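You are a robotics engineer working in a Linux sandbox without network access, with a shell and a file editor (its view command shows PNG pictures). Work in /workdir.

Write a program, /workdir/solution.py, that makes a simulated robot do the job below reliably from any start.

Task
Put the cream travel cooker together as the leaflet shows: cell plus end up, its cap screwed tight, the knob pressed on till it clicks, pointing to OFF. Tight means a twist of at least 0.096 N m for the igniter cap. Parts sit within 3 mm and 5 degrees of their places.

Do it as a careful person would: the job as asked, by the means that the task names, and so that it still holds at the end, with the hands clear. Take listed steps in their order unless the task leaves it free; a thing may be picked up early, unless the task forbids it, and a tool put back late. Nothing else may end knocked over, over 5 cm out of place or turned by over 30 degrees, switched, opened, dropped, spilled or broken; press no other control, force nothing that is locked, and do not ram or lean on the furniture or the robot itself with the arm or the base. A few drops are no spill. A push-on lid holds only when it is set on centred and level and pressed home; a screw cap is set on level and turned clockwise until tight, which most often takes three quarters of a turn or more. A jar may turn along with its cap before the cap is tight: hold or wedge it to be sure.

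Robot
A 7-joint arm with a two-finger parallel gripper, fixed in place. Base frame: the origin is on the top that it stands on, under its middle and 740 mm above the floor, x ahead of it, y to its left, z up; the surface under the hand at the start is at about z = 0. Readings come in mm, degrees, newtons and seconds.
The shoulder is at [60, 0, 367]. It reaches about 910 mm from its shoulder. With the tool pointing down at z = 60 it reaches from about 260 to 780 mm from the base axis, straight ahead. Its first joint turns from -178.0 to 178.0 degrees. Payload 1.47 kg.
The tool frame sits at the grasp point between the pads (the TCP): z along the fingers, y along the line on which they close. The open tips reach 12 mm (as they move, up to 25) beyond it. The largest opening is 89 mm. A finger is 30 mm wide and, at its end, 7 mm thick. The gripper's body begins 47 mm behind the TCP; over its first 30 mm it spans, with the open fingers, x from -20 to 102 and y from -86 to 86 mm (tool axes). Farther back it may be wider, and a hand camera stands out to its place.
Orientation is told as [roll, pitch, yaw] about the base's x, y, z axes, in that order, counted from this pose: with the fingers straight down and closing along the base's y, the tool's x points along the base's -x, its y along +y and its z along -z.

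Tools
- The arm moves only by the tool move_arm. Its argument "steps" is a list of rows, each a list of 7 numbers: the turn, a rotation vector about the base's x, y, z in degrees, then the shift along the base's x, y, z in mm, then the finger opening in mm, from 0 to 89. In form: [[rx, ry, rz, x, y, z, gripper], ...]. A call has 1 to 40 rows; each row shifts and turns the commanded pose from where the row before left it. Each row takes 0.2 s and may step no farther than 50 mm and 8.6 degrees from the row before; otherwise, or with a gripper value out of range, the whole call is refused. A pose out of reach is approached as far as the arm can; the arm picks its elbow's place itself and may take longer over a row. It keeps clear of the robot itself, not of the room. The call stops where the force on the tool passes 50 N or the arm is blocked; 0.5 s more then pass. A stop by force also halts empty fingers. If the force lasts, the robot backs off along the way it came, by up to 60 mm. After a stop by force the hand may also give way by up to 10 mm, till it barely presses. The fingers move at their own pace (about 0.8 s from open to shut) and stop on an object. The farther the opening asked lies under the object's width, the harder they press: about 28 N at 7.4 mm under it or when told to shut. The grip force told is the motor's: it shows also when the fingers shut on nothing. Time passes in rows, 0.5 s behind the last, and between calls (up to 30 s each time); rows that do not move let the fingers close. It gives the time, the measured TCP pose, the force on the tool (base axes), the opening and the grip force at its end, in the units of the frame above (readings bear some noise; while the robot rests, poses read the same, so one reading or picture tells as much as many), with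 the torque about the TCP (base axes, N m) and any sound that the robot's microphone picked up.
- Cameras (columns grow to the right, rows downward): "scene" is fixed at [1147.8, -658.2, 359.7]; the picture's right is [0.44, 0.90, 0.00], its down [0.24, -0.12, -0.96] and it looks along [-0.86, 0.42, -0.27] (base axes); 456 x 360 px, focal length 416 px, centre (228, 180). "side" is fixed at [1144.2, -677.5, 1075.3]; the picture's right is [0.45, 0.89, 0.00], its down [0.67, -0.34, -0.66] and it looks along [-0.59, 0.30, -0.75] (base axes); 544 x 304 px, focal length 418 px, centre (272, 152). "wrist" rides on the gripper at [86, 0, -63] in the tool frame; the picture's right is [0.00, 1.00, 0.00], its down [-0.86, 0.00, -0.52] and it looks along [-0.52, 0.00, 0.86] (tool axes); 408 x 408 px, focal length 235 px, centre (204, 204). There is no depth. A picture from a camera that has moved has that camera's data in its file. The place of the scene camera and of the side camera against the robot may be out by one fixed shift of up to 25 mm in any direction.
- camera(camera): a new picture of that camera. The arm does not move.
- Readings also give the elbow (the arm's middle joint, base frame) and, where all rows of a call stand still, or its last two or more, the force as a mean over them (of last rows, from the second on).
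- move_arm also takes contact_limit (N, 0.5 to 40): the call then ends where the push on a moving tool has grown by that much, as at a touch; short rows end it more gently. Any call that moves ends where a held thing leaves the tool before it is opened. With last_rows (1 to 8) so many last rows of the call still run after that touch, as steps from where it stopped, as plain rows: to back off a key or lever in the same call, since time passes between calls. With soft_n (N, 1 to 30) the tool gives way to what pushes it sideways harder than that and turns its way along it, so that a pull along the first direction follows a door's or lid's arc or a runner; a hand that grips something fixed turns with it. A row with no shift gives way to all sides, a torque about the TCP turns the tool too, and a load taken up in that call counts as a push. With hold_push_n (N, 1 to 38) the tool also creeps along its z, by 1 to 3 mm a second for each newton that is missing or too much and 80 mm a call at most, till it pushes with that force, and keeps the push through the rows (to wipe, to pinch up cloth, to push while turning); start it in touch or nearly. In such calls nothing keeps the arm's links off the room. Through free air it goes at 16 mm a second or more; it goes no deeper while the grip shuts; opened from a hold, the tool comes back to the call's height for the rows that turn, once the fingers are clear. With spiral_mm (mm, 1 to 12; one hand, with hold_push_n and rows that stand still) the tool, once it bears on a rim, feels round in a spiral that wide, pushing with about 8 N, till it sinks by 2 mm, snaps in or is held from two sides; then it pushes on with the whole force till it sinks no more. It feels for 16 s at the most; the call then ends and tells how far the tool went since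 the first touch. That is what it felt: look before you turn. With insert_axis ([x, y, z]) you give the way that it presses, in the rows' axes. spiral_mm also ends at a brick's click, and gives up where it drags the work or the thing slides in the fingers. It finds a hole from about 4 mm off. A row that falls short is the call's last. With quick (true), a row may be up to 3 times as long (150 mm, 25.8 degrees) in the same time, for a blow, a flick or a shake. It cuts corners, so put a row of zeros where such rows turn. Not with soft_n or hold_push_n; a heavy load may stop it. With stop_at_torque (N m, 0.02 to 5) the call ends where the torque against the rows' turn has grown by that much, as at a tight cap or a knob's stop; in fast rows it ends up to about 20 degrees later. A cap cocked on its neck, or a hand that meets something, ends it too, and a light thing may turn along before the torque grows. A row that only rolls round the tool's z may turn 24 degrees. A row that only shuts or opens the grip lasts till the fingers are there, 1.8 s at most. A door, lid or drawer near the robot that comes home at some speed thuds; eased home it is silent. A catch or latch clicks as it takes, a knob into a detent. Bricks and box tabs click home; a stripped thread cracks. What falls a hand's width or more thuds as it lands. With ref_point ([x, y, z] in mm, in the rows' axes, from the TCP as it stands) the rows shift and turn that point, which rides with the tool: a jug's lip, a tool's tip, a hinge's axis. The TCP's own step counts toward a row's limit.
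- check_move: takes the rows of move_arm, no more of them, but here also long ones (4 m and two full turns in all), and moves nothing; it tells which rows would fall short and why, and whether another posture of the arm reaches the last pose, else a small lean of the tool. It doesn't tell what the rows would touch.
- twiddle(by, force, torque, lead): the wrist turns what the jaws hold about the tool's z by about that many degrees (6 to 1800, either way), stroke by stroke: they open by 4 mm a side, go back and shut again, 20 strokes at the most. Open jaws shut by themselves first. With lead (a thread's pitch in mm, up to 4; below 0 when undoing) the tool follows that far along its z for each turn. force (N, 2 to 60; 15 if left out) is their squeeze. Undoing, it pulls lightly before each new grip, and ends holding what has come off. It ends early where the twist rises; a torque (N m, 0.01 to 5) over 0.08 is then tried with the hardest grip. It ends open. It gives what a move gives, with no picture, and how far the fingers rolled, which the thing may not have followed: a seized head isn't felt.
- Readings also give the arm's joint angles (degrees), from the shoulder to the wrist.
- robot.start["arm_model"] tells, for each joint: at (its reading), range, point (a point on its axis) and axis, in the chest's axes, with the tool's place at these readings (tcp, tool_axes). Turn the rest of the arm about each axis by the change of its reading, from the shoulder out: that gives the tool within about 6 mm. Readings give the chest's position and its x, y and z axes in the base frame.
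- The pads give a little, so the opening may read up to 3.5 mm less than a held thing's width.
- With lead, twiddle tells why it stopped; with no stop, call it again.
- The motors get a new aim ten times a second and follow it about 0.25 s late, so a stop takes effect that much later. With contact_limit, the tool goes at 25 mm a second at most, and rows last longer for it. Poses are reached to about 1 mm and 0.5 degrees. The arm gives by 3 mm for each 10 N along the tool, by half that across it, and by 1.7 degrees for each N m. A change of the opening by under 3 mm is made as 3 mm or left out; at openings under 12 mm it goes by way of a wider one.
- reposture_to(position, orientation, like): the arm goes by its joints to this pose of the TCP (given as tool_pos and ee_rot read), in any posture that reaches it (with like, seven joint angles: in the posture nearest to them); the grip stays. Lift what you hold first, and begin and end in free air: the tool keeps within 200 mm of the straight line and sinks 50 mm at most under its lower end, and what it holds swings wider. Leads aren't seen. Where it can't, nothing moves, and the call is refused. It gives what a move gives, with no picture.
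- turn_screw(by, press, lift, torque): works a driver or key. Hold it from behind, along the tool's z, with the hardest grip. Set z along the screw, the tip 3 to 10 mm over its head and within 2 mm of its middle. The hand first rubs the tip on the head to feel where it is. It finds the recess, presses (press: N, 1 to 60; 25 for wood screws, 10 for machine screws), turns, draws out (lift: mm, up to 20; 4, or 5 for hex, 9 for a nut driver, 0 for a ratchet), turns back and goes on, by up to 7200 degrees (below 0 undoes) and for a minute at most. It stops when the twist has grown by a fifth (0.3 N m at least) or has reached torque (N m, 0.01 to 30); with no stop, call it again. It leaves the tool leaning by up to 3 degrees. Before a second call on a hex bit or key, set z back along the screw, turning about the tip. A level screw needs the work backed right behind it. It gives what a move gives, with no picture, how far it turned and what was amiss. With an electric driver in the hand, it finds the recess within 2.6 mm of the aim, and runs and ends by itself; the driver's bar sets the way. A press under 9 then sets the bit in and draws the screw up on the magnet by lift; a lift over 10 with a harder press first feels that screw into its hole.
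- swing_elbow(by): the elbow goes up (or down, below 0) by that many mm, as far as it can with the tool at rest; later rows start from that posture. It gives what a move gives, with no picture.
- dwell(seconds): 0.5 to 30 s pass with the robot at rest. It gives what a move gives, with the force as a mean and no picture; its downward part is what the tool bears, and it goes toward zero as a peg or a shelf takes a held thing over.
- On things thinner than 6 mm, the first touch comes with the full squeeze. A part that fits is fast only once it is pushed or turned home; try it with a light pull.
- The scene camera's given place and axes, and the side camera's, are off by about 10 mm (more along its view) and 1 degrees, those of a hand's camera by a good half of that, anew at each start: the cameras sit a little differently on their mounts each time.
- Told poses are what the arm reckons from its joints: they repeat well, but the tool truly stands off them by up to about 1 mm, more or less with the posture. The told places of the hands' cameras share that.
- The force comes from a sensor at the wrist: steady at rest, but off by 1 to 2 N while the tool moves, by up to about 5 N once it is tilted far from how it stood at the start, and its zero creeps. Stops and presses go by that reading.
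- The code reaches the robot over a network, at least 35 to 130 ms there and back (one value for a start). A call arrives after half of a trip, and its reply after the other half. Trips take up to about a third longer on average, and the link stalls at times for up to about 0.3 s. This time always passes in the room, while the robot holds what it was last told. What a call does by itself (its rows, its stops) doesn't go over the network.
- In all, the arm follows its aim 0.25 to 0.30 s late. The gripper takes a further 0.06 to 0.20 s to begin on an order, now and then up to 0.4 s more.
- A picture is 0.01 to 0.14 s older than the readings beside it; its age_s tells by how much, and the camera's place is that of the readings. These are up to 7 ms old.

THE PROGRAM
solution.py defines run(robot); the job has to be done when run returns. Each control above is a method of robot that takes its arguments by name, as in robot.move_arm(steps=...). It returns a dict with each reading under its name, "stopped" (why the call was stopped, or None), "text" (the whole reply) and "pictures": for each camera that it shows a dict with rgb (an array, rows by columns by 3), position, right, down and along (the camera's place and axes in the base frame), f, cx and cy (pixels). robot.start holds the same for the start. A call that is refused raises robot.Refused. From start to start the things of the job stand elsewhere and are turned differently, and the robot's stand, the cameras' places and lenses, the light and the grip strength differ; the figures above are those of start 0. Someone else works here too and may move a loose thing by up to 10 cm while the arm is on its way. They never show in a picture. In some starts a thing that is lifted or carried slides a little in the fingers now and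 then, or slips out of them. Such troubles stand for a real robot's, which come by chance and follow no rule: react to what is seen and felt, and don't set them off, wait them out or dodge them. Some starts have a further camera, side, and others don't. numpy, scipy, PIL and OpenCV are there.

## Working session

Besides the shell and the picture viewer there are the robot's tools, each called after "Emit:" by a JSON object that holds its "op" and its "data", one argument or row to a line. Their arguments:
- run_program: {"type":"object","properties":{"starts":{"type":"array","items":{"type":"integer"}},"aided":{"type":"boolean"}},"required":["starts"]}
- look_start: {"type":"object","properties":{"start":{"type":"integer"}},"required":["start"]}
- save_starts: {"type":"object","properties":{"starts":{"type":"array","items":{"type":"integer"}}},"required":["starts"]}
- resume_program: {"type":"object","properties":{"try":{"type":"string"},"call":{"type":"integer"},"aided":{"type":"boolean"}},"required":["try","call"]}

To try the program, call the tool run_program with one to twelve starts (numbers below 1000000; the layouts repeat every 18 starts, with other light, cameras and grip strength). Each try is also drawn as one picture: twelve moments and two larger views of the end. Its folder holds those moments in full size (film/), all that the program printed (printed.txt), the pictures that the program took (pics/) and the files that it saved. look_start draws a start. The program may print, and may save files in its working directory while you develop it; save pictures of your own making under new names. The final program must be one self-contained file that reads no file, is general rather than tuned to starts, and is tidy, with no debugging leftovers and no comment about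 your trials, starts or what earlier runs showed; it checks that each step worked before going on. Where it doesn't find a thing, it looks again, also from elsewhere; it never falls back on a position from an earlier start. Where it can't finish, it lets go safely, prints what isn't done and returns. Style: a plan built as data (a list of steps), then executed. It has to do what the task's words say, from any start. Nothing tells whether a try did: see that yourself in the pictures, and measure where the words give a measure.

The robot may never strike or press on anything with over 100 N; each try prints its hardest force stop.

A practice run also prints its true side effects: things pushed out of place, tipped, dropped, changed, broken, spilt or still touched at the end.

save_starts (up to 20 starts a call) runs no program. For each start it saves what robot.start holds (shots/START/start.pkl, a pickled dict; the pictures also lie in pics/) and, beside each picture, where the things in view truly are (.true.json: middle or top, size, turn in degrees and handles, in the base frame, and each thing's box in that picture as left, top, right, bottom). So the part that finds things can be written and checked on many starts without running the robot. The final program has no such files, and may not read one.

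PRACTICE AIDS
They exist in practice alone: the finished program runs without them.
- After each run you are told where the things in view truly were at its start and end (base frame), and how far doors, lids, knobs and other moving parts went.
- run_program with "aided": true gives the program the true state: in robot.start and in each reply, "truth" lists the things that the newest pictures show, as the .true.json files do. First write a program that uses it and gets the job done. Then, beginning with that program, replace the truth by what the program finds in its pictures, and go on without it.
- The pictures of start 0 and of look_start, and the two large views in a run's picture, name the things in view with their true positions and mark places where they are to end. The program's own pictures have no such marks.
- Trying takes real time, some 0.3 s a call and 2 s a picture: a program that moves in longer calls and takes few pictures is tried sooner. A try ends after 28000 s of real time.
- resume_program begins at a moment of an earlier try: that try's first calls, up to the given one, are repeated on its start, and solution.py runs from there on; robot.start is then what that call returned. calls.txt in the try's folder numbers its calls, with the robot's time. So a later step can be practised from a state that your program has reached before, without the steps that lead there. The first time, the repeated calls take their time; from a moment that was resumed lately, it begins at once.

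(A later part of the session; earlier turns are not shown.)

View /workdir/start0/pics/000_side.png

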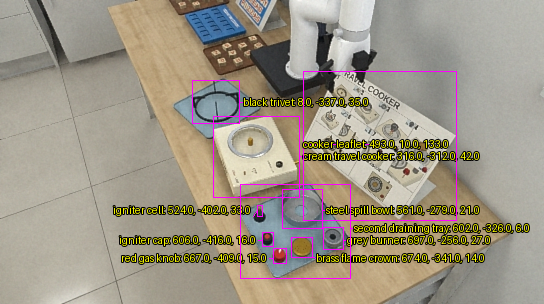

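```bash
cd /workdir && ls runs | tail -20; ls runs/013_start1 | head -30; cut -c1-230 runs/013_start1/log.txt | sed -n 1,140p
```

```text
005_start10
007_start9
008_start0
008_start1
008_start2
008_start3
009_start12
009_start14
009_start16
009_start33
009_start5
009_start6
009_start8
009_start9
010_start10
011_start10
012_start10
013_start0
013_start1
013_start2
calls.txt
film
film.png
log.txt
pics
printed.txt
solution.py
v005.pkl
v007.pkl
v009.pkl
v011.pkl
v013.pkl
v015.pkl
v017.pkl
v020.pkl
v022.pkl
v024.pkl
v027.pkl
v030.pkl
v033.pkl
v036.pkl
v038.pkl
v040.pkl
v043.pkl
v045.pkl
v051.pkl
v054.pkl
v057.pkl
v060.pkl
v062.pkl
   # == find the cooker find_cooker
1 t2 5x[0 0 0 81] g89  -> [427.9 319.2 420.6] [0.0 0.0 0.0] F[0.4 -0.1 0.2] T[0.00 0.06 0.00] gap 88.8/0 q [8 100 -139] el659 
2 t5 repostu  -> [391.4 287.8 501.9] [-0.1 31.0 -138.8] F[0.3 0.5 1.4] T[-0.15 0.10 -0.01] gap 88.8/0 q [8 129 -6] el645 
3 t6 3x[0 0 0 0] g89  -> [391.4 288.0 501.9] [-0.1 31.0 -138.7] F[0.3 0.4 1.4] T[-0.13 0.11 0.00] gap 88.8/0 q [8 128 -6] el645 
4 t7 3x[-0 -0 -0 -0] g89  -> [391.4 288.0 501.9] [-0.1 31.0 -139.2] F[0.2 0.6 1.2] T[-0.15 0.08 -0.02] gap 88.8/0 q [8 128 -5] el645 
5 pic
   # cooker [562.0 -130.6 -0.0] yaw 36.3 zax [-0.0 0.0] 0.50   ERR [1.1 9.7 -0.0] yaw 1.3 true tilt 0
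6 t15 23x[-50 266 -414 -212] g89  -> [656.9 -126.6 289.1] [0.2 0.1 168.3] F[-0.3 0.6 -0.1] T[-0.09 -0.03 0.00] gap 88.8/0 q [-17 84 -5] el596 
7 pic
8 t17 9x[-45 -68 15 -140] g89  -> [588.1 -111.6 150.1] [0.1 -0.1 122.8] F[0.0 0.5 0.0] T[-0.07 0.00 0.00] gap 88.8/0 q [-24 111 34] el598 
9 pic
10 t21 14x[-90 0 0 -0] g89  -> [588.5 -111.2 150.1] [0.1 -0.1 33.2] F[-0.2 0.0 0.0] T[0.00 -0.02 0.00] gap 88.8/0 q [-40 110 115] el586 
11 pic
12 t26 26x[180 0 0 -0] g89  -> [588.2 -111.3 149.9] [0.1 0.0 -146.9] F[-0.2 0.2 -0.1] T[-0.03 -0.03 0.00] gap 88.8/0 q [-7 112 -48] el604 
13 pic
14 t30 15x[90 0 0 0] g89  -> [588.4 -111.8 150.3] [0.0 -0.1 -57.0] F[0.0 0.3 0.0] T[-0.04 0.00 0.00] gap 88.8/0 q [10 112 -130] el603 
15 pic
16 t32 8x[-45 -68 15 140] g89  -> [520.3 -96.6 290.1] [0.1 0.0 -101.8] F[0.4 0.2 0.0] T[-0.02 0.06 0.00] gap 88.8/0 q [6 121 -90] el658 
17 pic
   # cooker [561.4 -139.0 0.0] yaw 35.3 zax [0.0 0.0] 0.63 0.59 0.61 0.65 0.65 0.62   ERR [1.0 1.1 -0.0] yaw 0.3 true tilt 0
   # mount [-1.1 4.3 -2.8] yaw -0.2 zax [0.3 0.1] 
   # == find the parts survey
18 t39 13x[0 0 0 212] g89  -> [520.3 -97.4 500.8] [0.1 0.0 -101.8] F[0.1 0.5 -0.5] T[-0.07 0.02 0.00] gap 88.8/0 q [6 88 -90] el660 
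19 t42 13x[-51 -61 279 0] g89  -> [459.1 181.6 500.4] [0.0 31.1 -155.4] F[0.2 1.2 1.6] T[-0.22 0.12 -0.07] gap 88.8/0 q [25 128 -18] el635 
20 pic
21 t45 13x[-40 24 -299 0] g89  -> [482.2 -117.3 501.2] [0.2 30.9 164.4] F[-0.5 2.7 1.7] T[-0.30 0.06 -0.18] gap 88.8/0 q [12 128 -8] el644 
22 pic
23 t48 13x[-40 -174 -244 0] g89  -> [308.7 -361.6 501.4] [0.0 30.8 124.4] F[-0.2 3.2 0.9] T[-0.35 0.03 -0.14] gap 88.8/0 q [-1 128 1] el646 
24 pic
   # leaflet [425.9 -281.8 0.0] yaw 126.9 zax [-0.0 -0.0] 0.48   ERR [-0.8 -0.5 -0.0] yaw -0.1 true tilt 0
   # bowl [365.7 18.4 4.0] yaw -0.0 zax [0.0 -0.0] 0.67   ERR [-0.3 1.4 -0.0] yaw -145.0 true tilt 0
   # trivet [801.6 -303.3 4.0] yaw 66.5 zax [-0.0 -0.0] 0.43   ERR [0.6 1.7 0.0] yaw -0.5 true tilt 0
25 t70 18x[56 97 382 0] g89  -> [406.0 20.7 501.4] [0.0 0.0 -176.6] F[0.1 0.3 -0.2] T[-0.04 0.02 0.00] gap 88.8/0 q [23 111 -10] el652 
26 t74 15x[0 -0 0 -252] g89  -> [405.7 20.9 250.2] [0.0 0.0 -176.6] F[-0.4 0.1 -0.2] T[-0.01 -0.06 0.00] gap 88.8/0 q [29 148 -10] el658 
27 pic
   # bowl [367.1 18.2 4.0] yaw -0.0 zax [0.0 -0.0] 0.76   ERR [1.1 1.2 0.0] yaw -145.0 true tilt 0
   # burner [260.1 66.8 4.0] yaw -0.0 zax [0.0 0.0] 0.69   ERR [1.1 0.8 -0.0] yaw -145.0 true tilt 0
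   # crown [311.6 134.5 4.0] yaw 0.0 zax [0.0 -0.0] 0.67   ERR [0.6 1.5 -0.0] yaw -145.0 true tilt 0
   # cell [468.7 97.6 8.0] yaw -0.0 zax [0.0 -0.0] 0.52   ERR [0.7 1.6 -0.0] yaw -145.0 true tilt 0
   # knob [380.0 182.0 4.0] yaw -0.0 zax [0.0 0.0] 0.60   ERR [1.0 1.0 -0.0] yaw 40.0 true tilt 0
   # cap [414.6 135.5 4.0] yaw -0.0 zax [0.0 -0.0] 0.74   ERR [0.6 1.5 -0.0] yaw -145.0 true tilt 0
   # tray [357.6 82.1 -0.0] yaw 53.7 zax [0.0 -0.0] 0.48
   # == bowl pick
   # grasp [351.8 75.2 51.1] yaw 15.0 zax [-0.0 0.0] 0.00 0.50
28 t80 5x[12 -54 54 0] g89  -> [351.8 75.4 250.2] [0.1 0.0 -165.2] F[0.2 0.3 -0.4] T[-0.03 0.04 0.00] gap 88.8/0 q [32 156 -16] el639 
29 t82 8x[0 -0 -0 -104] g89  -> [352.4 75.2 146.4] [0.1 0.0 -165.2] F[-0.1 0.2 0.1] T[-0.03 -0.02 0.00] gap 88.8/0 q [39 163 -12] el662 
30 pic
   # bowl [366.7 18.4 4.0] yaw -0.0 zax [0.0 -0.0] 0.68   ERR [0.7 1.4 0.0] yaw -145.0 true tilt 0
   # grasp [351.4 75.4 51.1] yaw 15.0 zax [-0.0 0.0] 0.00 0.44
31 t85 3x[0 -1 0 0] g89  -> [351.5 75.5 146.5] [0.1 0.0 -164.7] F[0.0 0.1 -0.3] T[-0.01 0.01 0.00] gap 88.8/0 q [39 163 -12] el662 
32 t87 5x[-0 -0 -0 -45] g89  -> [351.7 74.9 100.7] [0.1 0.0 -164.8] F[-0.4 0.3 0.0] T[-0.04 -0.06 0.00] gap 88.8/0 q [40 163 4] el658 
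33 pic
   # bowl [366.6 18.3 4.0] yaw -0.0 zax [-0.0 -0.0] 0.69   ERR [0.6 1.3 0.0] yaw -145.0 true tilt 0
   # bowl [366.6 18.4 4.2] yaw -0.0 zax [-0.0 -0.0]    ERR [0.6 1.4 0.2] yaw -145.0 true tilt 0
34 t89 3x[0 0 0 0] g22  -> [351.6 74.9 100.7] [0.1 0.0 -164.8] F[-0.5 0.2 0.0] T[-0.03 -0.07 0.00] gap 21.5/0 q [40 163 4] el658 
35 t92 12x[-0 -0 0 -50] g22 {'contact_limit': 5} -> [351.4 75.0 50.9] [0.1 0.0 -164.8] F[-0.1 0.2 -0.2] T[-0.03 -0.01 0.00] gap 21.5/0 q [14 159 30] el632 
36 pic
   # bowl [366.7 18.4 4.2] yaw 0.0 zax [-0.0 -0.0] 0.64   ERR [0.7 1.4 0.2] yaw -145.0 true tilt 0
37 t94 3x[0 0 0 0] g0  -> [351.3 75.0 50.8] [0.1 0.0 -165.3] F[0.0 0.1 -0.2] T[-0.02 0.01 0.00] gap 4.8/26 q [14 159 31] el632 
38 pic
   # hold [0.7 58.3 46.7] yaw 14.7 zax [-0.0 0.1] 0.54
   # bowl [366.8 18.7 4.2] yaw -0.0 zax [-0.0 -0.0]    ERR [0.8 -0.3 0.2] yaw -145.0 true tilt 0
39 t96 7x[0 0 0 35] g0  -> [350.9 75.1 85.4] [-0.1 0.0 -165.1] F[0.0 0.1 -0.9] T[0.03 0.02 0.00] gap 4.8/27 q [34 162 14] el652 
40 pic
   # hold [0.2 57.4 47.4] yaw 14.7 zax [0.2 1.0] 0.65
   # bowl [365.8 19.8 37.9] yaw 0.2 zax [0.5 -1.0]    ERR [1.0 -0.5 -0.1] yaw -144.8 true tilt 0
   # == bowl seat
41 t98 6x[0 0 0 76] g0  -> [351.2 75.3 161.6] [-0.1 0.0 -165.1] F[0.4 0.3 -0.8] T[0.00 0.07 0.00] gap 4.8/27 q [45 162 -17] el658 
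42 t102 13x[-25 220 -157 -0] g0  -> [571.3 -81.8 161.1] [0.9 0.2 169.9] F[0.1 0.6 -0.9] T[-0.05 0.01 0.00] gap 4.8/26 q [32 116 16] el610 
43 pic
   # hold [0.4 57.0 47.6] yaw 14.7 zax [-0.1 1.3] 0.51
   # bowl [561.7 -138.7 114.4] yaw -24.8 zax [-0.3 -0.3]    ERR [0.6 0.2 -0.6] yaw -144.8 true tilt 1
   # cooker [561.7 -138.9 0.0] yaw 35.4 zax [0.0 0.0] 0.70   ERR [1.2 1.2 -0.0] yaw 0.4 true tilt 0
44 t104 5x[0 0 0 -27] g0  -> [571.2 -81.3 134.8] [1.3 0.0 169.9] F[0.0 0.2 -0.6] T[0.01 -0.01 0.00] gap 4.8/27 q [30 116 19] el600 
45 pic
   # hold [0.6 56.4 47.0] yaw 14.7 zax [-0.3 1.5] 0.65
   # bowl [561.7 -137.9 89.0] yaw -24.8 zax [-0.4 -0.1]    ERR [0.6 1.0 0.0] yaw -144.8 true tilt 1
   # cooker [561.6 -138.9 0.0] yaw 35.3 zax [0.0 0.0] 0.65   ERR [1.2 1.1 -0.0] yaw 0.3 true tilt 0
46 t106 3x[-0 -0 -1 -5] g0  -> [571.1 -82.0 129.2] [1.3 0.0 169.9] F[0.0 0.5 -1.0] T[-0.04 -0.01 0.00] gap 4.8/26 q [30 116 19] el598 
47 t110 25x[0 0 -0 -34] g0 {'contact_limit': 3} -> [572.0 -82.2 100.7] [1.6 -0.5 169.9] F[0.3 0.5 0.2] T[-0.03 0.02 0.00] gap 4.8/27 q [27 115 21] el584 !! stopped in row 22: TOUCH
   # proud [562.1 -139.0 55.2] yaw -24.8 zax [0.2 0.1] 1.24
   # == bowl release
48 t112 3x[0 0 0 0] g16  -> [571.3 -81.9 100.8] [1.6 -0.5 169.9] F[-0.1 0.5 -0.2] T[-0.08 0.00 0.00] gap 15.9/0 q [27 116 21] el584 
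49 t114 8x[-0 -1 0 55] g16  -> [570.2 -81.5 155.7] [1.6 -0.5 169.9] F[-0.1 -0.1 -0.6] T[0.01 0.00 -0.01] gap 15.9/0 q [30 116 17] el608 
50 t116 3x[0 0 0 0] g89  -> [570.3 -81.5 155.6] [1.6 -0.5 169.9] F[-0.1 0.1 -0.6] T[-0.01 -0.01 0.00] gap 88.8/0 q [30 116 17] el608 
   # == bowl inspect
51 pic
   # cooker [561.7 -138.9 0.0] yaw 35.3 zax [0.0 0.0] 0.69   ERR [1.2 1.1 -0.0] yaw 0.3 true tilt 0
   # bowl [561.5 -138.7 53.7] yaw -24.7 zax [0.3 0.6] 0.75   ERR [0.6 0.5 -0.3] yaw -144.7 true tilt 0
   # seated [-0.2 0.1 -0.3] yaw -0.0 zax [0.0 0.7] 
   # == burner pick
   # grasp [262.9 67.9 51.5] yaw 20.0 zax [-7.5 -2.7] 2.67 1.24
52 t121 16x[30 -307 149 0] g89  -> [263.7 68.0 155.8] [-0.4 -7.9 -159.6] F[0.2 0.3 -0.7] T[-0.05 0.04 0.01] gap 88.8/0 q [40 171 -22] el638 
53 t122 3x[-0 -0 -0 -9] g89  -> [262.9 67.5 146.6] [0.0 -8.2 -160.2] F[0.1 0.1 -0.9] T[-0.01 0.04 0.01] gap 88.8/0 q [42 171 -21] el643 
54 pic
   # burner [259.8 66.4 4.0] yaw -0.0 zax [0.0 0.0] 0.71   ERR [0.8 0.4 0.0] yaw -145.0 true tilt 0
   # grasp [262.6 67.4 51.5] yaw 20.0 zax [-7.5 -2.7] 2.67 1.31
55 t124 3x[0 -0 -0 0] g89  -> [262.9 67.5 146.7] [0.0 -8.2 -160.2] F[0.0 0.1 -0.9] T[-0.01 0.03 0.01] gap 88.8/0 q [42 171 -21] el643 
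56 t126 5x[0 -0 -0 -45] g89  -> [262.5 67.2 101.7] [0.3 -8.1 -159.7] F[0.2 0.3 -0.4] T[-0.04 0.04 0.01] gap 88.8/0 q [48 173 -17] el661 
57 pic
   # burner [259.5 66.4 4.0] yaw -0.0 zax [0.0 0.0] 0.64   ERR [0.5 0.4 0.0] yaw -145.0 true tilt 0
   # burner [259.8 66.4 4.3] yaw -0.0 zax [0.0 0.0]    ERR [0.8 0.4 0.3] yaw -145.0 true tilt 0
58 t127 3x[0 0 0 0] g74  -> [262.7 67.3 101.8] [-0.1 -7.7 -159.7] F[0.2 0.0 -0.5] T[-0.01 0.05 0.00] gap 74.0/0 q [48 173 -18] el661 
59 t130 12x[-0 0 0 -50] g74 {'contact_limit': 5} -> [263.5 67.0 51.8] [-0.1 -7.8 -160.1] F[0.1 0.0 -0.4] T[0.00 0.03 0.00] gap 74.0/0 q [28 169 26] el645 
60 pic
   # burner [259.7 66.4 4.3] yaw 0.0 zax [0.0 0.0] 0.48   ERR [0.7 0.4 0.3] yaw -145.0 true tilt 0
61 t132 3x[0 0 0 0] g0  -> [263.4 67.0 51.9] [-0.1 -7.8 -160.1] F[0.0 0.1 0.4] T[-0.02 -0.03 0.01] gap 55.5/27 q [28 169 26] el645 
62 pic
   # hold [3.0 -0.5 47.7] yaw 20.1 zax [-7.8 -0.1] 0.46
   # burner [259.9 66.4 4.3] yaw -0.0 zax [0.0 0.0]    ERR [0.9 0.4 0.3] yaw -145.0 true tilt 0
63 t135 7x[0 0 0 35] g0  -> [262.4 67.1 87.0] [-0.1 -7.8 -160.1] F[0.3 0.4 -1.7] T[-0.06 0.05 0.00] gap 55.5/29 q [49 173 -12] el662 
64 pic
   # hold [2.2 -0.2 48.0] yaw 20.0 zax [-7.1 -0.0] 0.58
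   # burner [258.2 65.8 39.1] yaw -0.0 zax [0.6 0.1]    ERR [-0.5 0.9 0.1] yaw -145.0 true tilt 0
   # == burner seat
65 t137 6x[0 0 0 76] g0  -> [262.7 67.0 162.6] [-0.1 -7.8 -160.1] F[0.3 0.4 -2.4] T[-0.06 0.08 0.00] gap 55.5/28 q [38 171 -21] el635 
66 t141 17x[-40 302 -208 0] g0  -> [565.5 -141.1 162.5] [0.1 -6.9 160.4] F[-0.3 -0.4 -1.5] T[0.06 -0.03 -0.01] gap 55.5/27 q [24 107 13] el598 
67 pic
   # hold [1.8 -1.0 47.8] yaw 20.0 zax [-7.4 -0.1] 0.64
   # burner [562.1 -138.9 114.8] yaw -39.5 zax [-0.4 0.3]    ERR [-0.1 1.2 -0.2] yaw -144.5 true tilt 1
   # cooker [561.6 -138.9 0.0] yaw 35.3 zax [0.0 0.0] 0.62   ERR [1.2 1.1 -0.0] yaw 0.3 true tilt 0
68 t143 5x[-0 0 -1 -27] g0  -> [564.9 -141.0 135.4] [0.1 -7.4 160.4] F[0.1 -0.1 -1.7] T[0.02 0.02 0.00] gap 55.5/28 q [24 107 15] el587 
69 pic
   # hold [2.1 -0.8 47.7] yaw 20.1 zax [-7.6 0.0] 0.62
   # burner [561.3 -138.9 87.9] yaw -39.5 zax [-0.2 0.2]    ERR [0.2 1.1 -0.1] yaw -144.5 true tilt 0
   # cooker [561.7 -138.9 0.0] yaw 35.3 zax [0.0 0.0] 0.65   ERR [1.2 1.1 -0.0] yaw 0.3 true tilt 0
70 t145 3x[-0 0 0 -4] g0  -> [565.3 -141.3 131.8] [0.0 -7.8 159.9] F[-0.1 0.0 -1.4] T[0.00 -0.01 0.01] gap 55.5/27 q [24 106 15] el584 
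71 t150 25x[0 0 0 -34] g0 {'contact_limit': 3} -> [565.4 -141.4 101.5] [0.0 -7.8 159.9] F[-0.4 -0.2 -0.8] T[0.06 -0.03 0.00] gap 55.5/28 q [22 106 16] el571 !! stopped in row 23: TOUCH
   # proud [561.5 -139.1 54.0] yaw -40.0 zax [0.2 -0.1] -0.01
   # == burner release
72 t151 3x[0 0 0 0] g68  -> [565.4 -141.4 101.4] [0.0 -7.8 159.9] F[-0.3 -0.1 -0.8] T[0.02 -0.03 0.00] gap 68.1/0 q [22 106 16] el571 
73 t154 8x[0 0 0 55] g68  -> [565.7 -140.8 156.4] [0.0 -7.8 160.0] F[-0.4 -0.3 -0.8] T[0.05 -0.03 -0.01] gap 68.1/0 q [24 106 14] el593 
74 t155 3x[0 0 0 0] g89  -> [565.8 -140.8 156.3] [0.0 -7.8 160.0] F[-0.2 -0.3 -0.8] T[0.05 -0.01 -0.01] gap 88.8/0 q [24 106 14] el593 
   # == burner inspect
75 pic
   # cooker [561.7 -138.9 0.0] yaw 35.3 zax [0.0 0.0] 0.57   ERR [1.3 1.1 -0.0] yaw 0.3 true tilt 0
   # burner [561.6 -138.8 53.7] yaw -39.7 zax [0.5 -0.3] 0.70   ERR [-0.2 1.1 -0.3] yaw -144.7 true tilt 0
   # seated [-0.2 0.1 -0.3] yaw -0.0 zax [0.6 0.1] 
   # == crown pick
   # grasp [311.6 134.5 29.2] yaw -10.0 zax [-0.0 0.0] 0.18 -38.17
```

```bash
cd /workdir && cut -c1-210 runs/013_start1/log.txt | sed -n '/== cell pick/,$p'; cat runs/013_start1/printed.txt
```

```text
   # == cell pick
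   # grasp [468.7 97.6 68.0] yaw 10.0 zax [-0.0 0.0] 0.00 -3.47
125 t234 10x[19 -95 175 0] g89  -> [468.6 97.9 197.0] [-0.2 0.0 -169.7] F[-0.1 0.2 -0.1] T[-0.02 -0.02 0.00] gap 88.8/0 q [54 138 7] el657 
126 t235 4x[-0 0 -0 -34] g89  -> [468.5 98.3 162.9] [0.1 0.2 -169.9] F[-0.3 0.1 -0.1] T[-0.01 -0.04 0.01] gap 88.8/0 q [53 139 16] el647 
127 pic
   # cell [468.4 97.1 8.0] yaw 0.0 zax [0.0 -0.0] 0.49   ERR [0.4 1.1 -0.0] yaw -145.0 true tilt 0
   # grasp [468.4 97.1 68.0] yaw 10.0 zax [-0.0 0.0] 0.00 -3.41
128 t238 3x[-0 -0 -1 0] g89  -> [468.0 97.4 163.1] [0.1 0.2 -169.9] F[-0.2 0.0 0.0] T[0.00 -0.03 0.00] gap 88.8/0 q [53 139 16] el647 
129 t239 5x[-0 0 -0 -45] g89  -> [468.1 96.7 117.8] [0.1 0.1 -169.9] F[-0.4 0.3 -0.4] T[-0.04 -0.05 0.01] gap 88.8/0 q [44 138 25] el628 
130 pic
   # cell [468.2 97.0 8.0] yaw -0.0 zax [0.0 -0.0] 0.52   ERR [0.2 1.0 -0.0] yaw -145.0 true tilt 0
   # cell [468.0 97.0 7.4] yaw -0.0 zax [0.0 -0.0]    ERR [-0.0 1.0 -0.6] yaw -145.0 true tilt 0
131 t241 3x[0 0 0 0] g32  -> [468.1 96.7 117.9] [0.1 0.1 -169.9] F[-0.4 0.2 -0.3] T[-0.03 -0.06 0.01] gap 31.8/0 q [44 138 25] el628 
132 t245 13x[-0 -0 0 -51] g32 {'contact_limit': 5} -> [467.7 97.0 67.9] [0.1 0.0 -170.0] F[-0.1 -0.1 0.2] T[0.02 -0.01 0.01] gap 31.8/0 q [33 136 33] el603 
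133 pic
   # cell [467.7 97.0 7.4] yaw -0.0 zax [0.0 -0.0] 0.61   ERR [-0.3 1.0 -0.6] yaw -145.0 true tilt 0
134 t246 3x[0 0 0 0] g0  -> [467.8 97.0 67.9] [0.1 0.0 -170.0] F[-0.2 0.0 0.4] T[0.03 -0.03 0.01] gap 13.7/28 q [33 136 33] el603 
135 pic
   # hold [-0.1 -0.2 60.5] yaw 10.0 zax [0.0 0.1] 0.34
   # cell [467.7 97.1 7.4] yaw -0.0 zax [0.0 0.0]    ERR [-0.3 1.1 -0.6] yaw -145.0 true tilt 1
136 t249 7x[0 0 0 35] g0  -> [468.5 97.0 102.5] [0.1 0.0 -170.0] F[-0.5 0.1 -0.5] T[-0.01 -0.07 0.00] gap 13.7/28 q [41 138 28] el620 
137 pic
   # hold [-0.1 -0.2 60.7] yaw 10.0 zax [-0.3 -0.3] 0.58
   # cell [468.4 97.0 41.8] yaw 0.0 zax [-0.3 0.3]    ERR [0.3 1.2 -1.2] yaw -145.0 true tilt 1
   # == cell seat
138 t251 6x[0 0 0 71] g0  -> [468.2 97.7 173.3] [0.1 0.0 -170.0] F[-0.3 -0.1 -0.4] T[0.01 -0.04 0.00] gap 13.7/28 q [55 138 14] el650 
139 t253 10x[-10 168 -117 -0] g0  -> [636.1 -20.8 173.3] [-0.2 -0.5 -179.9] F[-0.2 0.1 -0.4] T[-0.02 -0.03 0.00] gap 13.7/27 q [38 100 15] el575 
140 pic
   # hold [0.3 -0.6 59.7] yaw 10.0 zax [1.7 -0.2] 0.64
   # cell [635.9 -20.0 113.6] yaw -9.9 zax [2.2 -0.0]    ERR [0.8 1.0 1.6] yaw -144.9 true tilt 0
   # cooker [561.6 -138.9 0.0] yaw 35.4 zax [0.0 0.0] 0.72   ERR [1.2 1.2 -0.0] yaw 0.4 true tilt 0
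141 t256 5x[0 -3 -0 -28] g0  -> [633.3 -19.7 145.8] [-0.1 1.5 -179.9] F[-0.2 0.0 -0.1] T[0.00 -0.03 0.01] gap 13.7/28 q [36 103 17] el570 
142 pic
   # hold [0.7 -0.6 60.5] yaw 10.0 zax [0.6 -0.3] 0.60
   # cell [635.6 -19.0 85.3] yaw -9.9 zax [-0.9 0.2]    ERR [1.2 1.1 0.3] yaw -144.9 true tilt 2
   # cooker [561.7 -138.9 0.0] yaw 35.4 zax [0.0 0.0] 0.71   ERR [1.3 1.2 -0.0] yaw 0.4 true tilt 0
143 t257 3x[0 1 -0 -3] g0  -> [633.3 -19.9 142.3] [-0.3 0.8 -179.7] F[-0.3 0.2 -0.2] T[-0.03 -0.04 0.01] gap 13.7/28 q [36 103 16] el567 
144 t263 33x[0 0 -0 -46] g0 {'contact_limit': 3} -> [633.7 -19.7 103.0] [-0.3 0.9 -179.7] F[-0.3 0.3 0.6] T[-0.06 -0.08 0.01] gap 13.7/28 q [34 102 19] el548 !! stopped in row 28: TOUCH
   # proud [635.4 -18.8 42.5] yaw -9.7 zax [-0.3 -0.0] 2.49
145 t271 5x[0 0 0 0] g0 {'hold_push_n': 6, 'spiral_mm': 4, 'insert_axis': [0, 0, -1]} -> [633.7 -21.7 103.0] [-0.8 1.1 -178.5] F[-0.2 1.0 1.0] T[-0.04 -0.05 0.00] gap 13.7/28 q [34 103 17] el549 !! the tool wen
   # proud [635.6 -20.2 42.5] yaw -8.5 zax [-0.5 -0.5] 2.51
   # == cell release
146 t273 3x[0 0 0 0] g26  -> [633.7 -21.6 103.0] [-0.8 1.1 -178.5] F[-0.4 0.3 0.0] T[-0.04 -0.05 0.00] gap 25.5/0 q [34 103 17] el549 
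147 t275 8x[0 0 0 55] g26  -> [633.8 -22.3 158.3] [-0.8 1.1 -178.5] F[-0.4 0.5 -0.3] T[-0.07 -0.05 0.00] gap 25.5/0 q [37 103 14] el574 
148 t277 3x[0 0 0 0] g89  -> [633.8 -22.3 158.2] [-0.8 1.1 -178.5] F[-0.4 0.5 -0.5] T[-0.07 -0.06 0.00] gap 88.8/0 q [37 103 14] el574 
   # == cell inspect
149 pic
   # cooker [562.1 -138.4 0.0] yaw 35.4 zax [0.0 0.0] 0.70   ERR [1.6 1.7 -0.0] yaw 0.4 true tilt 0
   # cell [635.5 -18.7 40.6] yaw -9.6 zax [0.4 -1.1] 0.21   ERR [1.7 1.9 0.6] yaw -146.6 true tilt 0
   # seated [0.0 0.2 0.6] yaw 0.0 zax [0.6 -1.0] 
   # == cap pick
   # grasp [414.6 135.5 38.6] yaw 80.0 zax [-0.0 0.0] 0.55 59.05
150 t282 13x[78 -219 158 0] g89  -> [414.2 136.2 158.1] [0.1 0.2 -99.9] F[-0.6 0.2 0.2] T[-0.02 -0.09 0.01] gap 88.8/0 q [82 146 -40] el648 
151 t283 4x[-0 0 -0 -25] g89  -> [414.7 135.9 133.2] [0.1 0.2 -99.9] F[-0.6 0.4 0.0] T[-0.05 -0.08 0.01] gap 88.8/0 q [67 146 -35] el640 
152 pic
   # cap [414.4 135.1 4.0] yaw -0.0 zax [0.0 -0.0] 0.77   ERR [0.4 1.1 -0.0] yaw -145.0 true tilt 0
   # grasp [414.4 135.1 38.6] yaw 80.0 zax [-0.0 0.0] 0.51 59.09
153 t286 3x[-0 -0 -1 0] g89  -> [414.5 135.4 133.1] [0.0 -0.3 -100.0] F[-0.4 0.5 0.0] T[-0.07 -0.06 0.01] gap 88.8/0 q [67 146 -35] el640 
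154 t288 5x[-0 -0 -0 -45] g89  -> [413.9 135.6 88.2] [0.0 -0.3 -99.9] F[-0.1 0.2 0.0] T[-0.03 -0.02 0.00] gap 88.8/0 q [50 144 -25] el618 
155 pic
   # cap [414.4 134.7 4.0] yaw -0.0 zax [0.0 -0.0] 0.79   ERR [0.4 0.7 -0.0] yaw -145.0 true tilt 0
   # cap [414.4 134.7 3.6] yaw -0.0 zax [0.0 -0.0]    ERR [0.4 0.7 -0.4] yaw -145.0 true tilt 0
156 t290 3x[0 0 0 0] g49  -> [413.9 135.5 88.2] [0.0 -0.3 -99.9] F[-0.1 0.1 0.0] T[-0.01 -0.02 0.01] gap 48.8/0 q [50 144 -25] el618 
157 t293 13x[-0 0 -1 -50] g49 {'contact_limit': 5} -> [414.0 134.3 38.1] [0.0 0.1 -100.0] F[-0.4 0.5 0.2] T[-0.06 -0.06 0.01] gap 48.8/0 q [37 141 -15] el588 
158 pic
   # cap [414.6 134.3 3.6] yaw -0.0 zax [0.0 -0.0] 0.78   ERR [0.6 0.3 -0.4] yaw -145.0 true tilt 0
159 t295 3x[0 0 0 0] g0  -> [414.1 134.2 38.2] [0.0 0.1 -100.0] F[-0.1 0.5 0.6] T[-0.06 -0.03 0.01] gap 30.7/28 q [37 141 -15] el588 
160 pic
   # hold [0.0 0.8 34.6] yaw 80.0 zax [0.1 0.0] 0.71
   # cap [414.9 134.1 3.6] yaw -0.0 zax [0.0 -0.0]    ERR [0.9 0.1 -0.4] yaw -145.0 true tilt 0
161 t297 7x[0 0 0 35] g0  -> [414.6 134.4 73.2] [0.0 0.1 -100.0] F[-0.2 0.2 0.0] T[-0.02 -0.03 0.00] gap 30.7/28 q [45 144 -22] el610 
162 pic
   # hold [0.4 0.8 34.9] yaw 80.0 zax [-0.9 -0.0] 0.74
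   # cap [415.5 134.7 38.3] yaw -0.0 zax [-0.2 -1.0]    ERR [0.4 0.5 -0.7] yaw -145.0 true tilt 0
   # == cap seat
163 t299 7x[0 0 0 87] g0  -> [414.7 134.1 160.7] [0.0 0.1 -100.0] F[-0.4 0.2 -0.2] T[-0.03 -0.05 0.00] gap 30.7/29 q [83 147 -43] el652 
164 t303 14x[-85 221 -152 -0] g0  -> [635.4 -18.3 160.1] [-0.1 -0.7 175.5] F[-0.3 0.2 -0.1] T[-0.04 -0.04 0.00] gap 30.7/27 q [34 100 19] el573 
165 pic
   # hold [-0.2 -0.4 34.5] yaw 80.0 zax [-0.3 0.1] 0.62
   # cap [634.8 -17.8 125.6] yaw -84.5 zax [0.4 -0.2]    ERR [-0.1 1.2 -0.4] yaw -145.5 true tilt 1
   # cooker [561.6 -138.5 0.0] yaw 35.4 zax [0.0 0.0] 0.70   ERR [1.1 1.6 -0.0] yaw 0.4 true tilt 0
166 t305 5x[-0 -0 -1 -27] g0  -> [634.7 -19.6 132.8] [0.1 -0.3 175.5] F[-0.7 0.6 -0.3] T[-0.08 -0.10 0.01] gap 30.7/27 q [32 101 20] el563 
167 pic
   # hold [0.4 -0.8 34.4] yaw 80.0 zax [-0.5 0.0] 0.68
   # cap [634.9 -18.9 98.4] yaw -84.5 zax [-0.2 0.1]    ERR [-0.1 1.2 -0.6] yaw -145.5 true tilt 0
   # cooker [561.5 -138.9 0.0] yaw 35.3 zax [0.0 0.0] 0.73   ERR [1.1 1.1 -0.0] yaw 0.3 true tilt 0
168 t306 3x[-0 -0 -1 -4] g0  -> [634.6 -20.6 128.4] [-0.1 -0.7 175.0] F[-0.3 0.7 0.1] T[-0.10 -0.04 0.01] gap 30.7/28 q [32 101 20] el561 
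169 t310 19x[0 0 0 -24] g0 {'contact_limit': 3} -> [634.6 -20.5 108.4] [-0.1 -0.7 175.5] F[-0.7 0.2 0.3] T[-0.04 -0.07 0.00] gap 30.7/28 q [30 101 21] el552 !! stopped in row 16: TOUCH
   # proud [634.6 -19.6 74.0] yaw -84.5 zax [0.2 -0.1] 0.00
   # == cap screw
170 t312 3x[0 0 0 1] g0  -> [634.5 -20.5 108.4] [0.0 -0.7 175.5] F[0.3 0.3 -2.5] T[-0.07 -0.10 -0.01] gap 30.7/27 q [30 101 21] el552 
171 t313 3x[0 0 0 0] g43  -> [634.8 -20.4 109.5] [0.0 -0.7 175.5] F[-0.1 -0.2 0.3] T[0.03 -0.01 0.01] gap 42.9/0 q [30 101 21] el552 
172 t315 7x[33 0 1 -1] g43  -> [634.8 -18.9 108.5] [0.1 -0.1 -152.3] F[-0.3 0.2 0.1] T[-0.03 -0.03 0.00] gap 42.9/0 q [35 101 -8] el547 
173 t367 twiddle {'by': 900, 'force': 20, 'torque': 0.2, 'lead': 2} -> [634.2 -20.5 104.2] [0.3 0.4 70.8] F[-0.7 0.6 -0.2] T[-0.07 -0.09 0.00] gap 45.9/0 q [-16 102 98] el562 !! fingers rolled: 720.0 | strokes:
   # == cap release
174 t368 3x[0 0 0 0] g43  -> [634.2 -20.6 104.2] [0.3 0.4 70.8] F[-0.7 0.6 -0.1] T[-0.07 -0.10 0.00] gap 43.3/0 q [-16 102 98] el562 
175 t370 8x[0 0 -0 55] g43  -> [634.3 -20.4 159.6] [0.3 0.4 70.8] F[-0.4 0.4 0.2] T[-0.05 -0.05 0.00] gap 43.3/0 q [-17 102 99] el585 
176 t372 3x[0 0 0 0] g89  -> [634.3 -20.4 159.5] [0.3 0.4 70.8] F[-0.3 0.3 0.3] T[-0.04 -0.03 0.00] gap 88.8/0 q [-17 102 99] el585 
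   # == cap inspect
177 pic
   # cooker [561.4 -138.6 0.0] yaw 35.1 zax [0.0 0.0] 0.66   ERR [1.1 1.4 -0.0] yaw 0.1 true tilt 0
   # cap [635.0 -19.3 69.5] yaw -84.8 zax [0.4 0.9] 0.81   ERR [1.1 1.9 -0.5] yaw -147.8 true tilt 0
   # seated [-0.1 -0.2 -0.5] yaw 0.0 zax [-0.9 0.5] 
   # == knob pick
   # grasp [380.0 182.0 38.6] yaw 50.0 zax [-0.0 -0.0] 3.42 20.33
178 t378 24x[159 -254 202 0] g89  -> [380.0 181.8 159.6] [0.1 0.1 -129.8] F[-0.7 0.2 0.5] T[-0.02 -0.09 0.00] gap 88.8/0 q [12 150 -21] el661 
179 t379 4x[-0 0 0 -26] g89  -> [379.5 182.7 133.6] [0.1 0.0 -129.8] F[-0.9 0.7 0.5] T[-0.11 -0.13 0.01] gap 88.8/0 q [12 150 -19] el655 
180 pic
   # knob [379.9 181.5 4.0] yaw 0.0 zax [0.0 0.0] 0.67   ERR [0.9 0.5 -0.0] yaw 40.0 true tilt 0
   # grasp [379.9 181.5 38.6] yaw 49.1 zax [-0.0 -0.0] 4.49 19.51
181 t381 3x[-1 0 -1 0] g89  -> [380.3 181.4 133.8] [-0.4 -0.1 -130.9] F[-0.7 0.4 0.2] T[-0.05 -0.10 0.01] gap 88.8/0 q [12 150 -19] el655 
182 t382 5x[0 -0 0 -45] g89  -> [379.8 181.6 88.3] [0.1 -0.1 -130.8] F[-0.8 0.3 0.4] T[-0.04 -0.11 0.01] gap 88.8/0 q [9 150 -14] el640 
183 pic
   # knob [379.9 181.5 4.0] yaw -40.9 zax [0.0 0.0] 0.67   ERR [0.9 0.5 -0.0] yaw -0.9 true tilt 0
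   # knob [379.3 180.8 2.5] yaw -40.6 zax [0.0 0.0]    ERR [0.3 -0.2 -1.5] yaw -0.6 true tilt 0
184 t384 3x[0 0 0 0] g50  -> [379.9 181.6 88.4] [0.1 -0.1 -130.8] F[-0.9 0.4 0.2] T[-0.05 -0.12 0.01] gap 49.6/0 q [9 150 -14] el640 
185 t388 13x[0 -1 -1 -51] g50 {'contact_limit': 5} -> [379.9 181.3 36.9] [0.1 -0.1 -130.8] F[-0.5 0.1 0.4] T[-0.01 -0.07 0.01] gap 49.6/0 q [4 148 -10] el612 
186 pic
   # knob [379.1 180.2 2.5] yaw -40.6 zax [0.0 0.0] 0.66   ERR [0.1 -0.8 -1.5] yaw -0.6 true tilt 0
187 t389 3x[0 0 0 0] g0  -> [379.8 181.3 37.0] [0.1 -0.1 -130.8] F[-0.5 0.1 0.6] T[-0.03 -0.08 0.01] gap 32.9/28 q [4 148 -10] el612 
188 pic
   # hold [-1.2 0.1 34.5] yaw 90.4 zax [-0.1 0.1] 0.63
   # knob [379.1 180.2 2.5] yaw -41.2 zax [0.0 0.0]    ERR [0.1 0.2 -1.5] yaw -1.2 true tilt 0
189 t392 7x[0 0 0 35] g0  -> [380.3 180.8 71.9] [0.1 0.0 -130.8] F[-0.8 0.5 -0.1] T[-0.07 -0.11 0.00] gap 32.9/28 q [8 149 -13] el632 
190 pic
   # hold [-1.8 0.2 34.6] yaw 90.3 zax [1.2 0.1] 0.70
   # knob [379.4 179.3 37.3] yaw -41.1 zax [0.7 0.9]    ERR [-0.5 -0.6 -1.7] yaw -1.1 true tilt 0
   # == knob seat
191 t394 7x[0 0 0 81] g0  -> [379.9 181.0 152.7] [0.1 -0.1 -130.8] F[-0.7 0.5 -0.3] T[-0.06 -0.10 0.00] gap 32.9/28 q [13 150 -19] el660 
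192 t399 20x[76 320 -292 0] g0  -> [699.5 -111.9 152.7] [-0.2 1.1 -54.8] F[-1.1 0.3 0.0] T[-0.04 -0.15 0.01] gap 32.9/28 q [12 77 -130] el526 
193 pic
   # hold [-2.2 1.2 33.6] yaw 92.2 zax [1.1 -0.0] 0.55
   # knob [701.3 -112.5 119.0] yaw 33.0 zax [0.2 0.1]    ERR [1.3 0.5 -1.0] yaw -3.0 true tilt 1
   # cooker [562.1 -138.9 0.0] yaw 35.2 zax [0.0 0.0] 0.60   ERR [1.7 1.1 -0.0] yaw 0.2 true tilt 0
194 t401 5x[2 -0 -0 -28] g0  -> [699.1 -111.5 124.8] [-0.2 1.2 -52.5] F[-0.9 0.2 -0.5] T[-0.03 -0.13 0.01] gap 32.9/28 q [12 77 -132] el515 
195 pic
   # hold [-2.6 1.1 34.0] yaw 90.2 zax [1.1 -0.0] 0.59
   # knob [701.0 -112.4 90.7] yaw 37.3 zax [0.2 0.1]    ERR [1.1 -0.4 -1.3] yaw -0.7 true tilt 1
   # cooker [561.8 -139.0 0.0] yaw 35.3 zax [0.0 0.0] 0.54   ERR [1.3 1.0 -0.0] yaw 0.3 true tilt 0
196 t402 3x[-2 -1 1 -3] g0  -> [698.6 -111.2 121.5] [-0.2 1.2 -54.3] F[-0.7 0.2 0.3] T[-0.03 -0.11 0.01] gap 32.9/28 q [12 78 -130] el514 
197 t405 15x[-0 -0 0 -19] g0 {'contact_limit': 3} -> [698.7 -111.6 113.7] [-0.2 1.2 -54.3] F[-0.1 -0.1 -0.4] T[-0.06 -0.10 0.01] gap 32.9/28 q [12 77 -130] el510 !! stopped in row 8: TOUCH
   # proud [700.6 -112.6 79.6] yaw 35.5 zax [0.2 0.1] 6.65
198 t413 5x[0 0 0 0] g0 {'hold_push_n': 6, 'spiral_mm': 4, 'insert_axis': [0, 0, -1]} -> [699.2 -111.6 105.7] [-0.4 1.3 -54.6] F[-1.2 -1.1 1.8] T[-0.01 -0.12 0.01] gap 32.9/28 q [12 77 -130] el505 !! the tool w
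   # proud [701.0 -112.6 71.6] yaw 35.2 zax [0.4 0.1] -1.36
   # == knob press
199 t414 3x[0 -0 -0 -2] g0  -> [699.3 -111.7 105.7] [-0.4 1.3 -54.6] F[-2.5 -0.5 4.2] T[-0.03 -0.10 0.01] gap 32.9/28 q [12 77 -130] el505 
200 t415 3x[0 -0 -0 -2] g0  -> [699.4 -111.7 105.6] [-0.4 1.3 -54.6] F[-4.3 0.0 6.1] T[-0.05 -0.08 0.01] gap 32.9/27 q [12 77 -130] el505 
201 t416 3x[0 -1 -0 -2] g0  -> [699.3 -111.8 105.6] [-0.2 1.2 -54.6] F[-3.4 0.3 7.9] T[0.01 -0.09 0.01] gap 32.9/28 q [12 77 -130] el506 
202 t417 3x[0 -0 0 -2] g0  -> [699.3 -111.8 105.6] [-0.2 1.2 -54.6] F[-4.6 0.6 9.4] T[0.00 -0.08 0.01] gap 32.9/28 q [12 77 -130] el505 
203 t419 3x[0 -1 0 -2] g0  -> [699.2 -111.8 105.5] [-0.1 1.1 -54.6] F[-3.7 0.0 10.1] T[0.02 -0.09 0.01] gap 32.9/28 q [12 77 -130] el506 
204 t420 3x[0 -0 0 -2] g0  -> [699.3 -111.8 105.5] [-0.1 1.1 -54.6] F[-5.7 0.4 13.6] T[0.03 -0.02 0.00] gap 32.9/28 q [12 77 -130] el506 
205 t421 3x[0 -1 0 -2] g0  -> [699.2 -111.8 105.5] [0.0 1.0 -54.6] F[-4.9 0.1 14.2] T[0.01 -0.02 0.01] gap 32.9/28 q [12 78 -130] el506 
206 t422 3x[0 -1 0 -2] g0  -> [699.2 -111.8 105.4] [-0.1 1.0 -54.6] F[-7.2 0.4 17.5] T[0.02 0.01 0.00] gap 32.9/28 q [12 78 -130] el506 
207 t423 3x[0 -1 0 -2] g0  -> [699.2 -111.9 105.4] [0.1 0.9 -54.6] F[-5.3 0.9 17.7] T[-0.02 0.00 0.00] gap 32.9/28 q [12 78 -130] el507 
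208 t425 3x[0 -1 0 -2] g0  -> [699.1 -111.9 105.4] [0.2 0.8 -54.6] F[-5.2 0.7 20.0] T[-0.03 -0.03 0.01] gap 32.9/28 q [12 78 -130] el508 
209 t426 3x[0 -1 0 -2] g0  -> [699.1 -111.9 105.4] [0.2 0.7 -54.6] F[-6.2 0.9 21.6] T[-0.03 0.00 0.01] gap 32.9/28 q [12 78 -130] el507 
210 t427 3x[0 -1 0 -2] g0  -> [699.4 -111.8 104.9] [0.3 0.6 -54.6] F[-5.2 0.6 23.1] T[-0.06 -0.02 0.01] gap 32.9/28 q [12 78 -130] el508 
211 t428 3x[0 -1 0 -2] g0  -> [698.8 -111.8 103.6] [0.2 0.5 -54.7] F[-3.8 0.3 23.2] T[-0.12 0.05 -0.01] gap 32.9/28 q [12 79 -129] el508 !! heard: snap
   # pushed -7.40 0.32 -19.50
212 t430 3x[0 -0 0 4] g0  -> [698.7 -111.8 103.6] [0.3 0.5 -54.7] F[1.6 -0.5 16.0] T[-0.12 -0.07 0.03] gap 32.9/28 q [12 79 -129] el508 
213 t431 3x[0 0 -0 4] g0  -> [698.7 -111.8 103.6] [0.3 0.4 -54.6] F[6.4 -1.3 9.2] T[-0.14 -0.15 0.06] gap 32.9/28 q [12 79 -130] el509 
214 t432 3x[0 1 -0 3] g0  -> [698.7 -111.8 103.6] [0.3 0.5 -54.6] F[7.7 -1.2 4.8] T[-0.16 -0.27 0.00] gap 32.9/28 q [12 79 -130] el509 
215 t433 3x[0 1 -0 2] g0  -> [698.7 -111.8 103.6] [0.3 0.6 -54.7] F[7.3 -1.0 2.8] T[-0.12 -0.32 -0.01] gap 32.9/28 q [12 79 -130] el508 
   # == knob release
216 t435 3x[0 0 0 0] g44  -> [698.7 -111.8 103.6] [0.3 0.6 -54.7] F[-0.8 0.2 0.3] T[-0.03 -0.11 0.01] gap 44.0/0 q [12 79 -130] el508 
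217 t438 8x[0 0 0 55] g44  -> [693.5 -111.7 153.8] [-0.3 1.5 -54.7] F[-1.0 0.4 0.0] T[-0.06 -0.15 0.00] gap 44.0/0 q [13 79 -130] el531 
218 t439 3x[0 0 0 0] g89  -> [693.5 -111.7 153.6] [-0.3 1.5 -54.7] F[-1.0 0.3 -0.1] T[-0.04 -0.15 0.00] gap 88.8/0 q [13 79 -130] el531 
   # == knob inspect
219 pic
   # cooker [561.8 -138.5 0.0] yaw 35.4 zax [0.0 0.0] 0.65   ERR [0.3 1.6 -0.0] yaw 0.4 true tilt 0
   # knob [701.1 -112.3 70.0] yaw 35.4 zax [-0.5 0.8] 0.70   ERR [1.0 0.9 -2.0] yaw -0.6 true tilt 0
   # seated [-0.3 -1.3 -2.0] yaw -0.1 zax [0.1 0.9] 
real 498 s, cpu 55 s
```

```bash
cd /workdir && cut -c1-250 runs/013_start2/log.txt | sed -n '/== cell seat/,/== cap pick/p' | grep -v "pic$" | head -40; grep -h "twiddle" runs/013_start*/log.txt | cut -c150-; grep -h "spiral" runs/013_start*/log.txt | cut -c200-
```

```text
   # == cell seat
151 t273 8x[0 0 0 115] g0  -> [398.6 -171.7 217.9] [0.0 0.0 149.9] F[0.1 0.2 -0.6] T[-0.03 0.02 -0.02] gap 14.1/28 q [30 145 -2] el664 
152 t276 14x[-35 -105 -277 0] g0  -> [292.6 -449.1 217.4] [-0.1 0.1 115.5] F[-0.1 0.1 -0.4] T[-0.02 -0.01 -0.01] gap 14.1/28 q [15 118 5] el637 
153 t278 5x[-0 0 0 -45] g0  -> [293.0 -449.1 172.9] [-0.4 0.3 115.5] F[0.1 -0.3 -0.7] T[0.04 0.02 -0.01] gap 14.1/28 q [14 120 6] el626 
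   # hold [-0.1 0.4 58.0] yaw -30.1 zax [1.9 -0.8] 0.55
   # cell [293.1 -449.3 114.9] yaw -34.4 zax [1.0 -1.3]    ERR [-0.4 0.1 0.9] yaw -93.4 true tilt 1
   # cooker [409.5 -370.0 0.0] yaw -169.4 zax [0.0 -0.0] 0.75   ERR [-0.9 1.1 0.0] yaw 0.6 true tilt 0
155 t280 5x[0 -2 3 -29] g0  -> [291.6 -446.6 143.5] [-1.0 1.8 115.6] F[0.1 0.1 -0.5] T[-0.01 0.01 -0.01] gap 14.1/28 q [13 123 6] el619 
   # hold [-0.4 0.3 58.3] yaw -30.1 zax [1.3 -0.9] 0.62
   # cell [292.9 -447.6 85.2] yaw -34.3 zax [-0.3 0.4]    ERR [-0.2 0.6 1.2] yaw -93.3 true tilt 2
   # cooker [409.5 -369.7 0.0] yaw -169.4 zax [0.0 -0.0] 0.71   ERR [-0.9 1.4 0.0] yaw 0.6 true tilt 0
157 t282 3x[-0 0 -1 -4] g0  -> [291.9 -447.0 139.9] [-0.7 1.4 115.6] F[0.0 0.0 -0.5] T[0.00 0.00 -0.01] gap 14.1/28 q [12 122 7] el617 
158 t288 33x[-0 -0 0 -46] g0 {'contact_limit': 3} -> [291.8 -447.1 103.3] [-0.7 1.4 115.6] F[-0.2 0.0 -0.1] T[0.02 -0.01 -0.01] gap 14.1/27 q [11 122 8] el602 !! stopped in row 27: TOUCH
   # proud [292.6 -447.8 45.0] yaw -34.3 zax [0.2 0.2] 5.01
159 t305 5x[0 0 0 0] g0 {'hold_push_n': 6, 'spiral_mm': 4, 'insert_axis': [0, 0, -1]} -> [290.9 -447.4 103.3] [-1.5 1.8 114.4] F[10.9 2.2 3.2] T[0.05 -0.24 0.00] gap 14.1/28 q [10 123 7] el603 !! the tool went since the first touch: [-1.0, 0.1, 0.1]
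   # proud [292.6 -448.2 45.0] yaw -35.5 zax [-0.7 0.2] 5.03
   # TROUBLE the cell does not go into its seat
160 t307 7x[0 0 0 40] g0  -> [282.0 -448.6 139.4] [-0.8 1.4 113.9] F[0.0 0.0 -1.1] T[0.00 -0.01 -0.01] gap 13.7/28 q [10 123 6] el619 
   # == cell pick
   # == cell seat
161 t308 4x[0 0 0 31] g0  -> [282.5 -448.6 170.8] [-0.9 1.4 113.9] F[-0.1 0.0 -0.7] T[0.01 -0.01 -0.01] gap 13.7/28 q [10 122 5] el629 
162 t309 3x[2 9 2 -0] g0  -> [291.4 -446.6 171.0] [-0.9 1.4 115.1] F[-0.3 0.0 -0.8] T[0.01 -0.05 -0.02] gap 13.7/28 q [10 122 5] el628 
   # hold [0.8 -0.6 61.1] yaw -30.3 zax [-3.7 -0.1] 0.65
   # cell [293.7 -448.0 109.9] yaw -34.6 zax [-2.9 4.3]    ERR [-1.6 2.9 -1.2] yaw -100.6 true tilt 6
   # cooker [409.4 -369.8 0.0] yaw -169.4 zax [0.0 -0.0] 0.77   ERR [-1.0 1.3 0.0] yaw 0.6 true tilt 0
164 t311 5x[0 2 -4 -24] g0  -> [293.0 -450.8 146.4] [0.1 -3.9 115.4] F[-0.3 -0.1 -0.5] T[0.02 -0.04 -0.01] gap 13.7/28 q [9 116 6] el611 
   # hold [2.2 -0.6 58.5] yaw -30.3 zax [-2.0 0.4] 0.57
   # cell [292.7 -448.9 87.9] yaw -34.4 zax [0.6 -1.8]    ERR [-0.1 1.3 0.8] yaw -101.4 true tilt 1
   # cooker [409.4 -369.7 0.0] yaw -169.4 zax [0.0 -0.0] 0.70   ERR [-1.1 1.4 0.0] yaw 0.6 true tilt 0
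166 t313 3x[0 -1 3 -6] g0  -> [292.6 -447.3 140.7] [0.3 -2.3 115.4] F[0.2 -0.5 -0.8] T[0.09 0.03 -0.02] gap 13.7/28 q [9 118 6] el613 
167 t319 33x[-0 -0 -0 -46] g0 {'contact_limit': 3} -> [292.5 -448.3 103.4] [0.3 -2.3 115.4] F[-0.2 0.2 -0.2] T[0.00 -0.02 -0.01] gap 13.7/27 q [8 118 7] el598 !! stopped in row 27: TOUCH
   # proud [292.7 -448.0 44.8] yaw -34.4 zax [0.1 -0.3] 4.83
168 t336 5x[0 0 0 0] g0 {'hold_push_n': 6, 'spiral_mm': 4, 'insert_axis': [0, 0, -1]} -> [292.7 -448.0 103.4] [0.1 -2.8 115.7] F[-1.5 1.1 5.6] T[0.09 0.00 0.01] gap 13.7/28 q [7 118 6] el597 !! the tool went since the first touch: [0.1, 0.4, 0.0]
   # proud [292.8 -447.1 44.8] yaw -34.1 zax [0.1 -0.8] 4.84
   # TROUBLE the cell does not go into its seat
169 t338 7x[0 0 0 40] g0  -> [293.2 -447.3 139.9] [0.1 -2.9 115.8] F[0.1 -0.1 -0.6] T[0.03 0.03 -0.01] gap 13.7/27 q [7 118 5] el612 
   # == cell pick
   # == cell seat
170 t340 4x[0 0 0 31] g0  -> [292.7 -447.3 171.4] [0.1 -2.9 115.8] F[-0.3 -0.1 -0.5] T[0.04 -0.04 -0.02] gap 13.7/28 q [7 117 4] el622 
171 t341 3x[-0 -0 -0 -0] g0  -> [292.6 -447.4 171.1] [0.5 -2.1 115.0] F[0.3 -0.5 -0.6] T[0.09 0.05 -0.02] gap 13.7/28 q [7 118 6] el623 
.9/0 q [-16 102 98] el562 !! fingers rolled: 720.0 | strokes: 6 | stopped: the twist at the wrist rose to the torque asked for
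5.6/0 q [-34 118 96] el586 !! fingers rolled: 716.0 | strokes: 6 | stopped: the twist at the wrist rose to the torque asked for
he tool went since the first touch: [-0.2, -1.9, 0.0] | stopped in row 5: it sank and bears again, or is held from two sides; the commanded pose is now the measured one
 the tool went since the first touch: [0.5, 0.0, -0.1] | stopped in row 5: it sank and bears again, or is held from two sides; the commanded pose is now the measured one
 tool went since the first touch: [-1.0, 0.1, 0.1]
ool went since the first touch: [0.1, 0.4, 0.0]
 tool went since the first touch: [-1.5, -1.1, 0.1]
tool went since the first touch: [-1.3, 0.2, 0.0]
 tool went since the first touch: [0.0, 0.7, -2.0] | stopped in row 5: it sank and bears again, or is held from two sides; the commanded pose is now the measured one
 the tool went since the first touch: [-1.2, 0.9, 0.3] | stopped in row 5: it sank and bears again, or is held from two sides; the commanded pose is now the measured one
```

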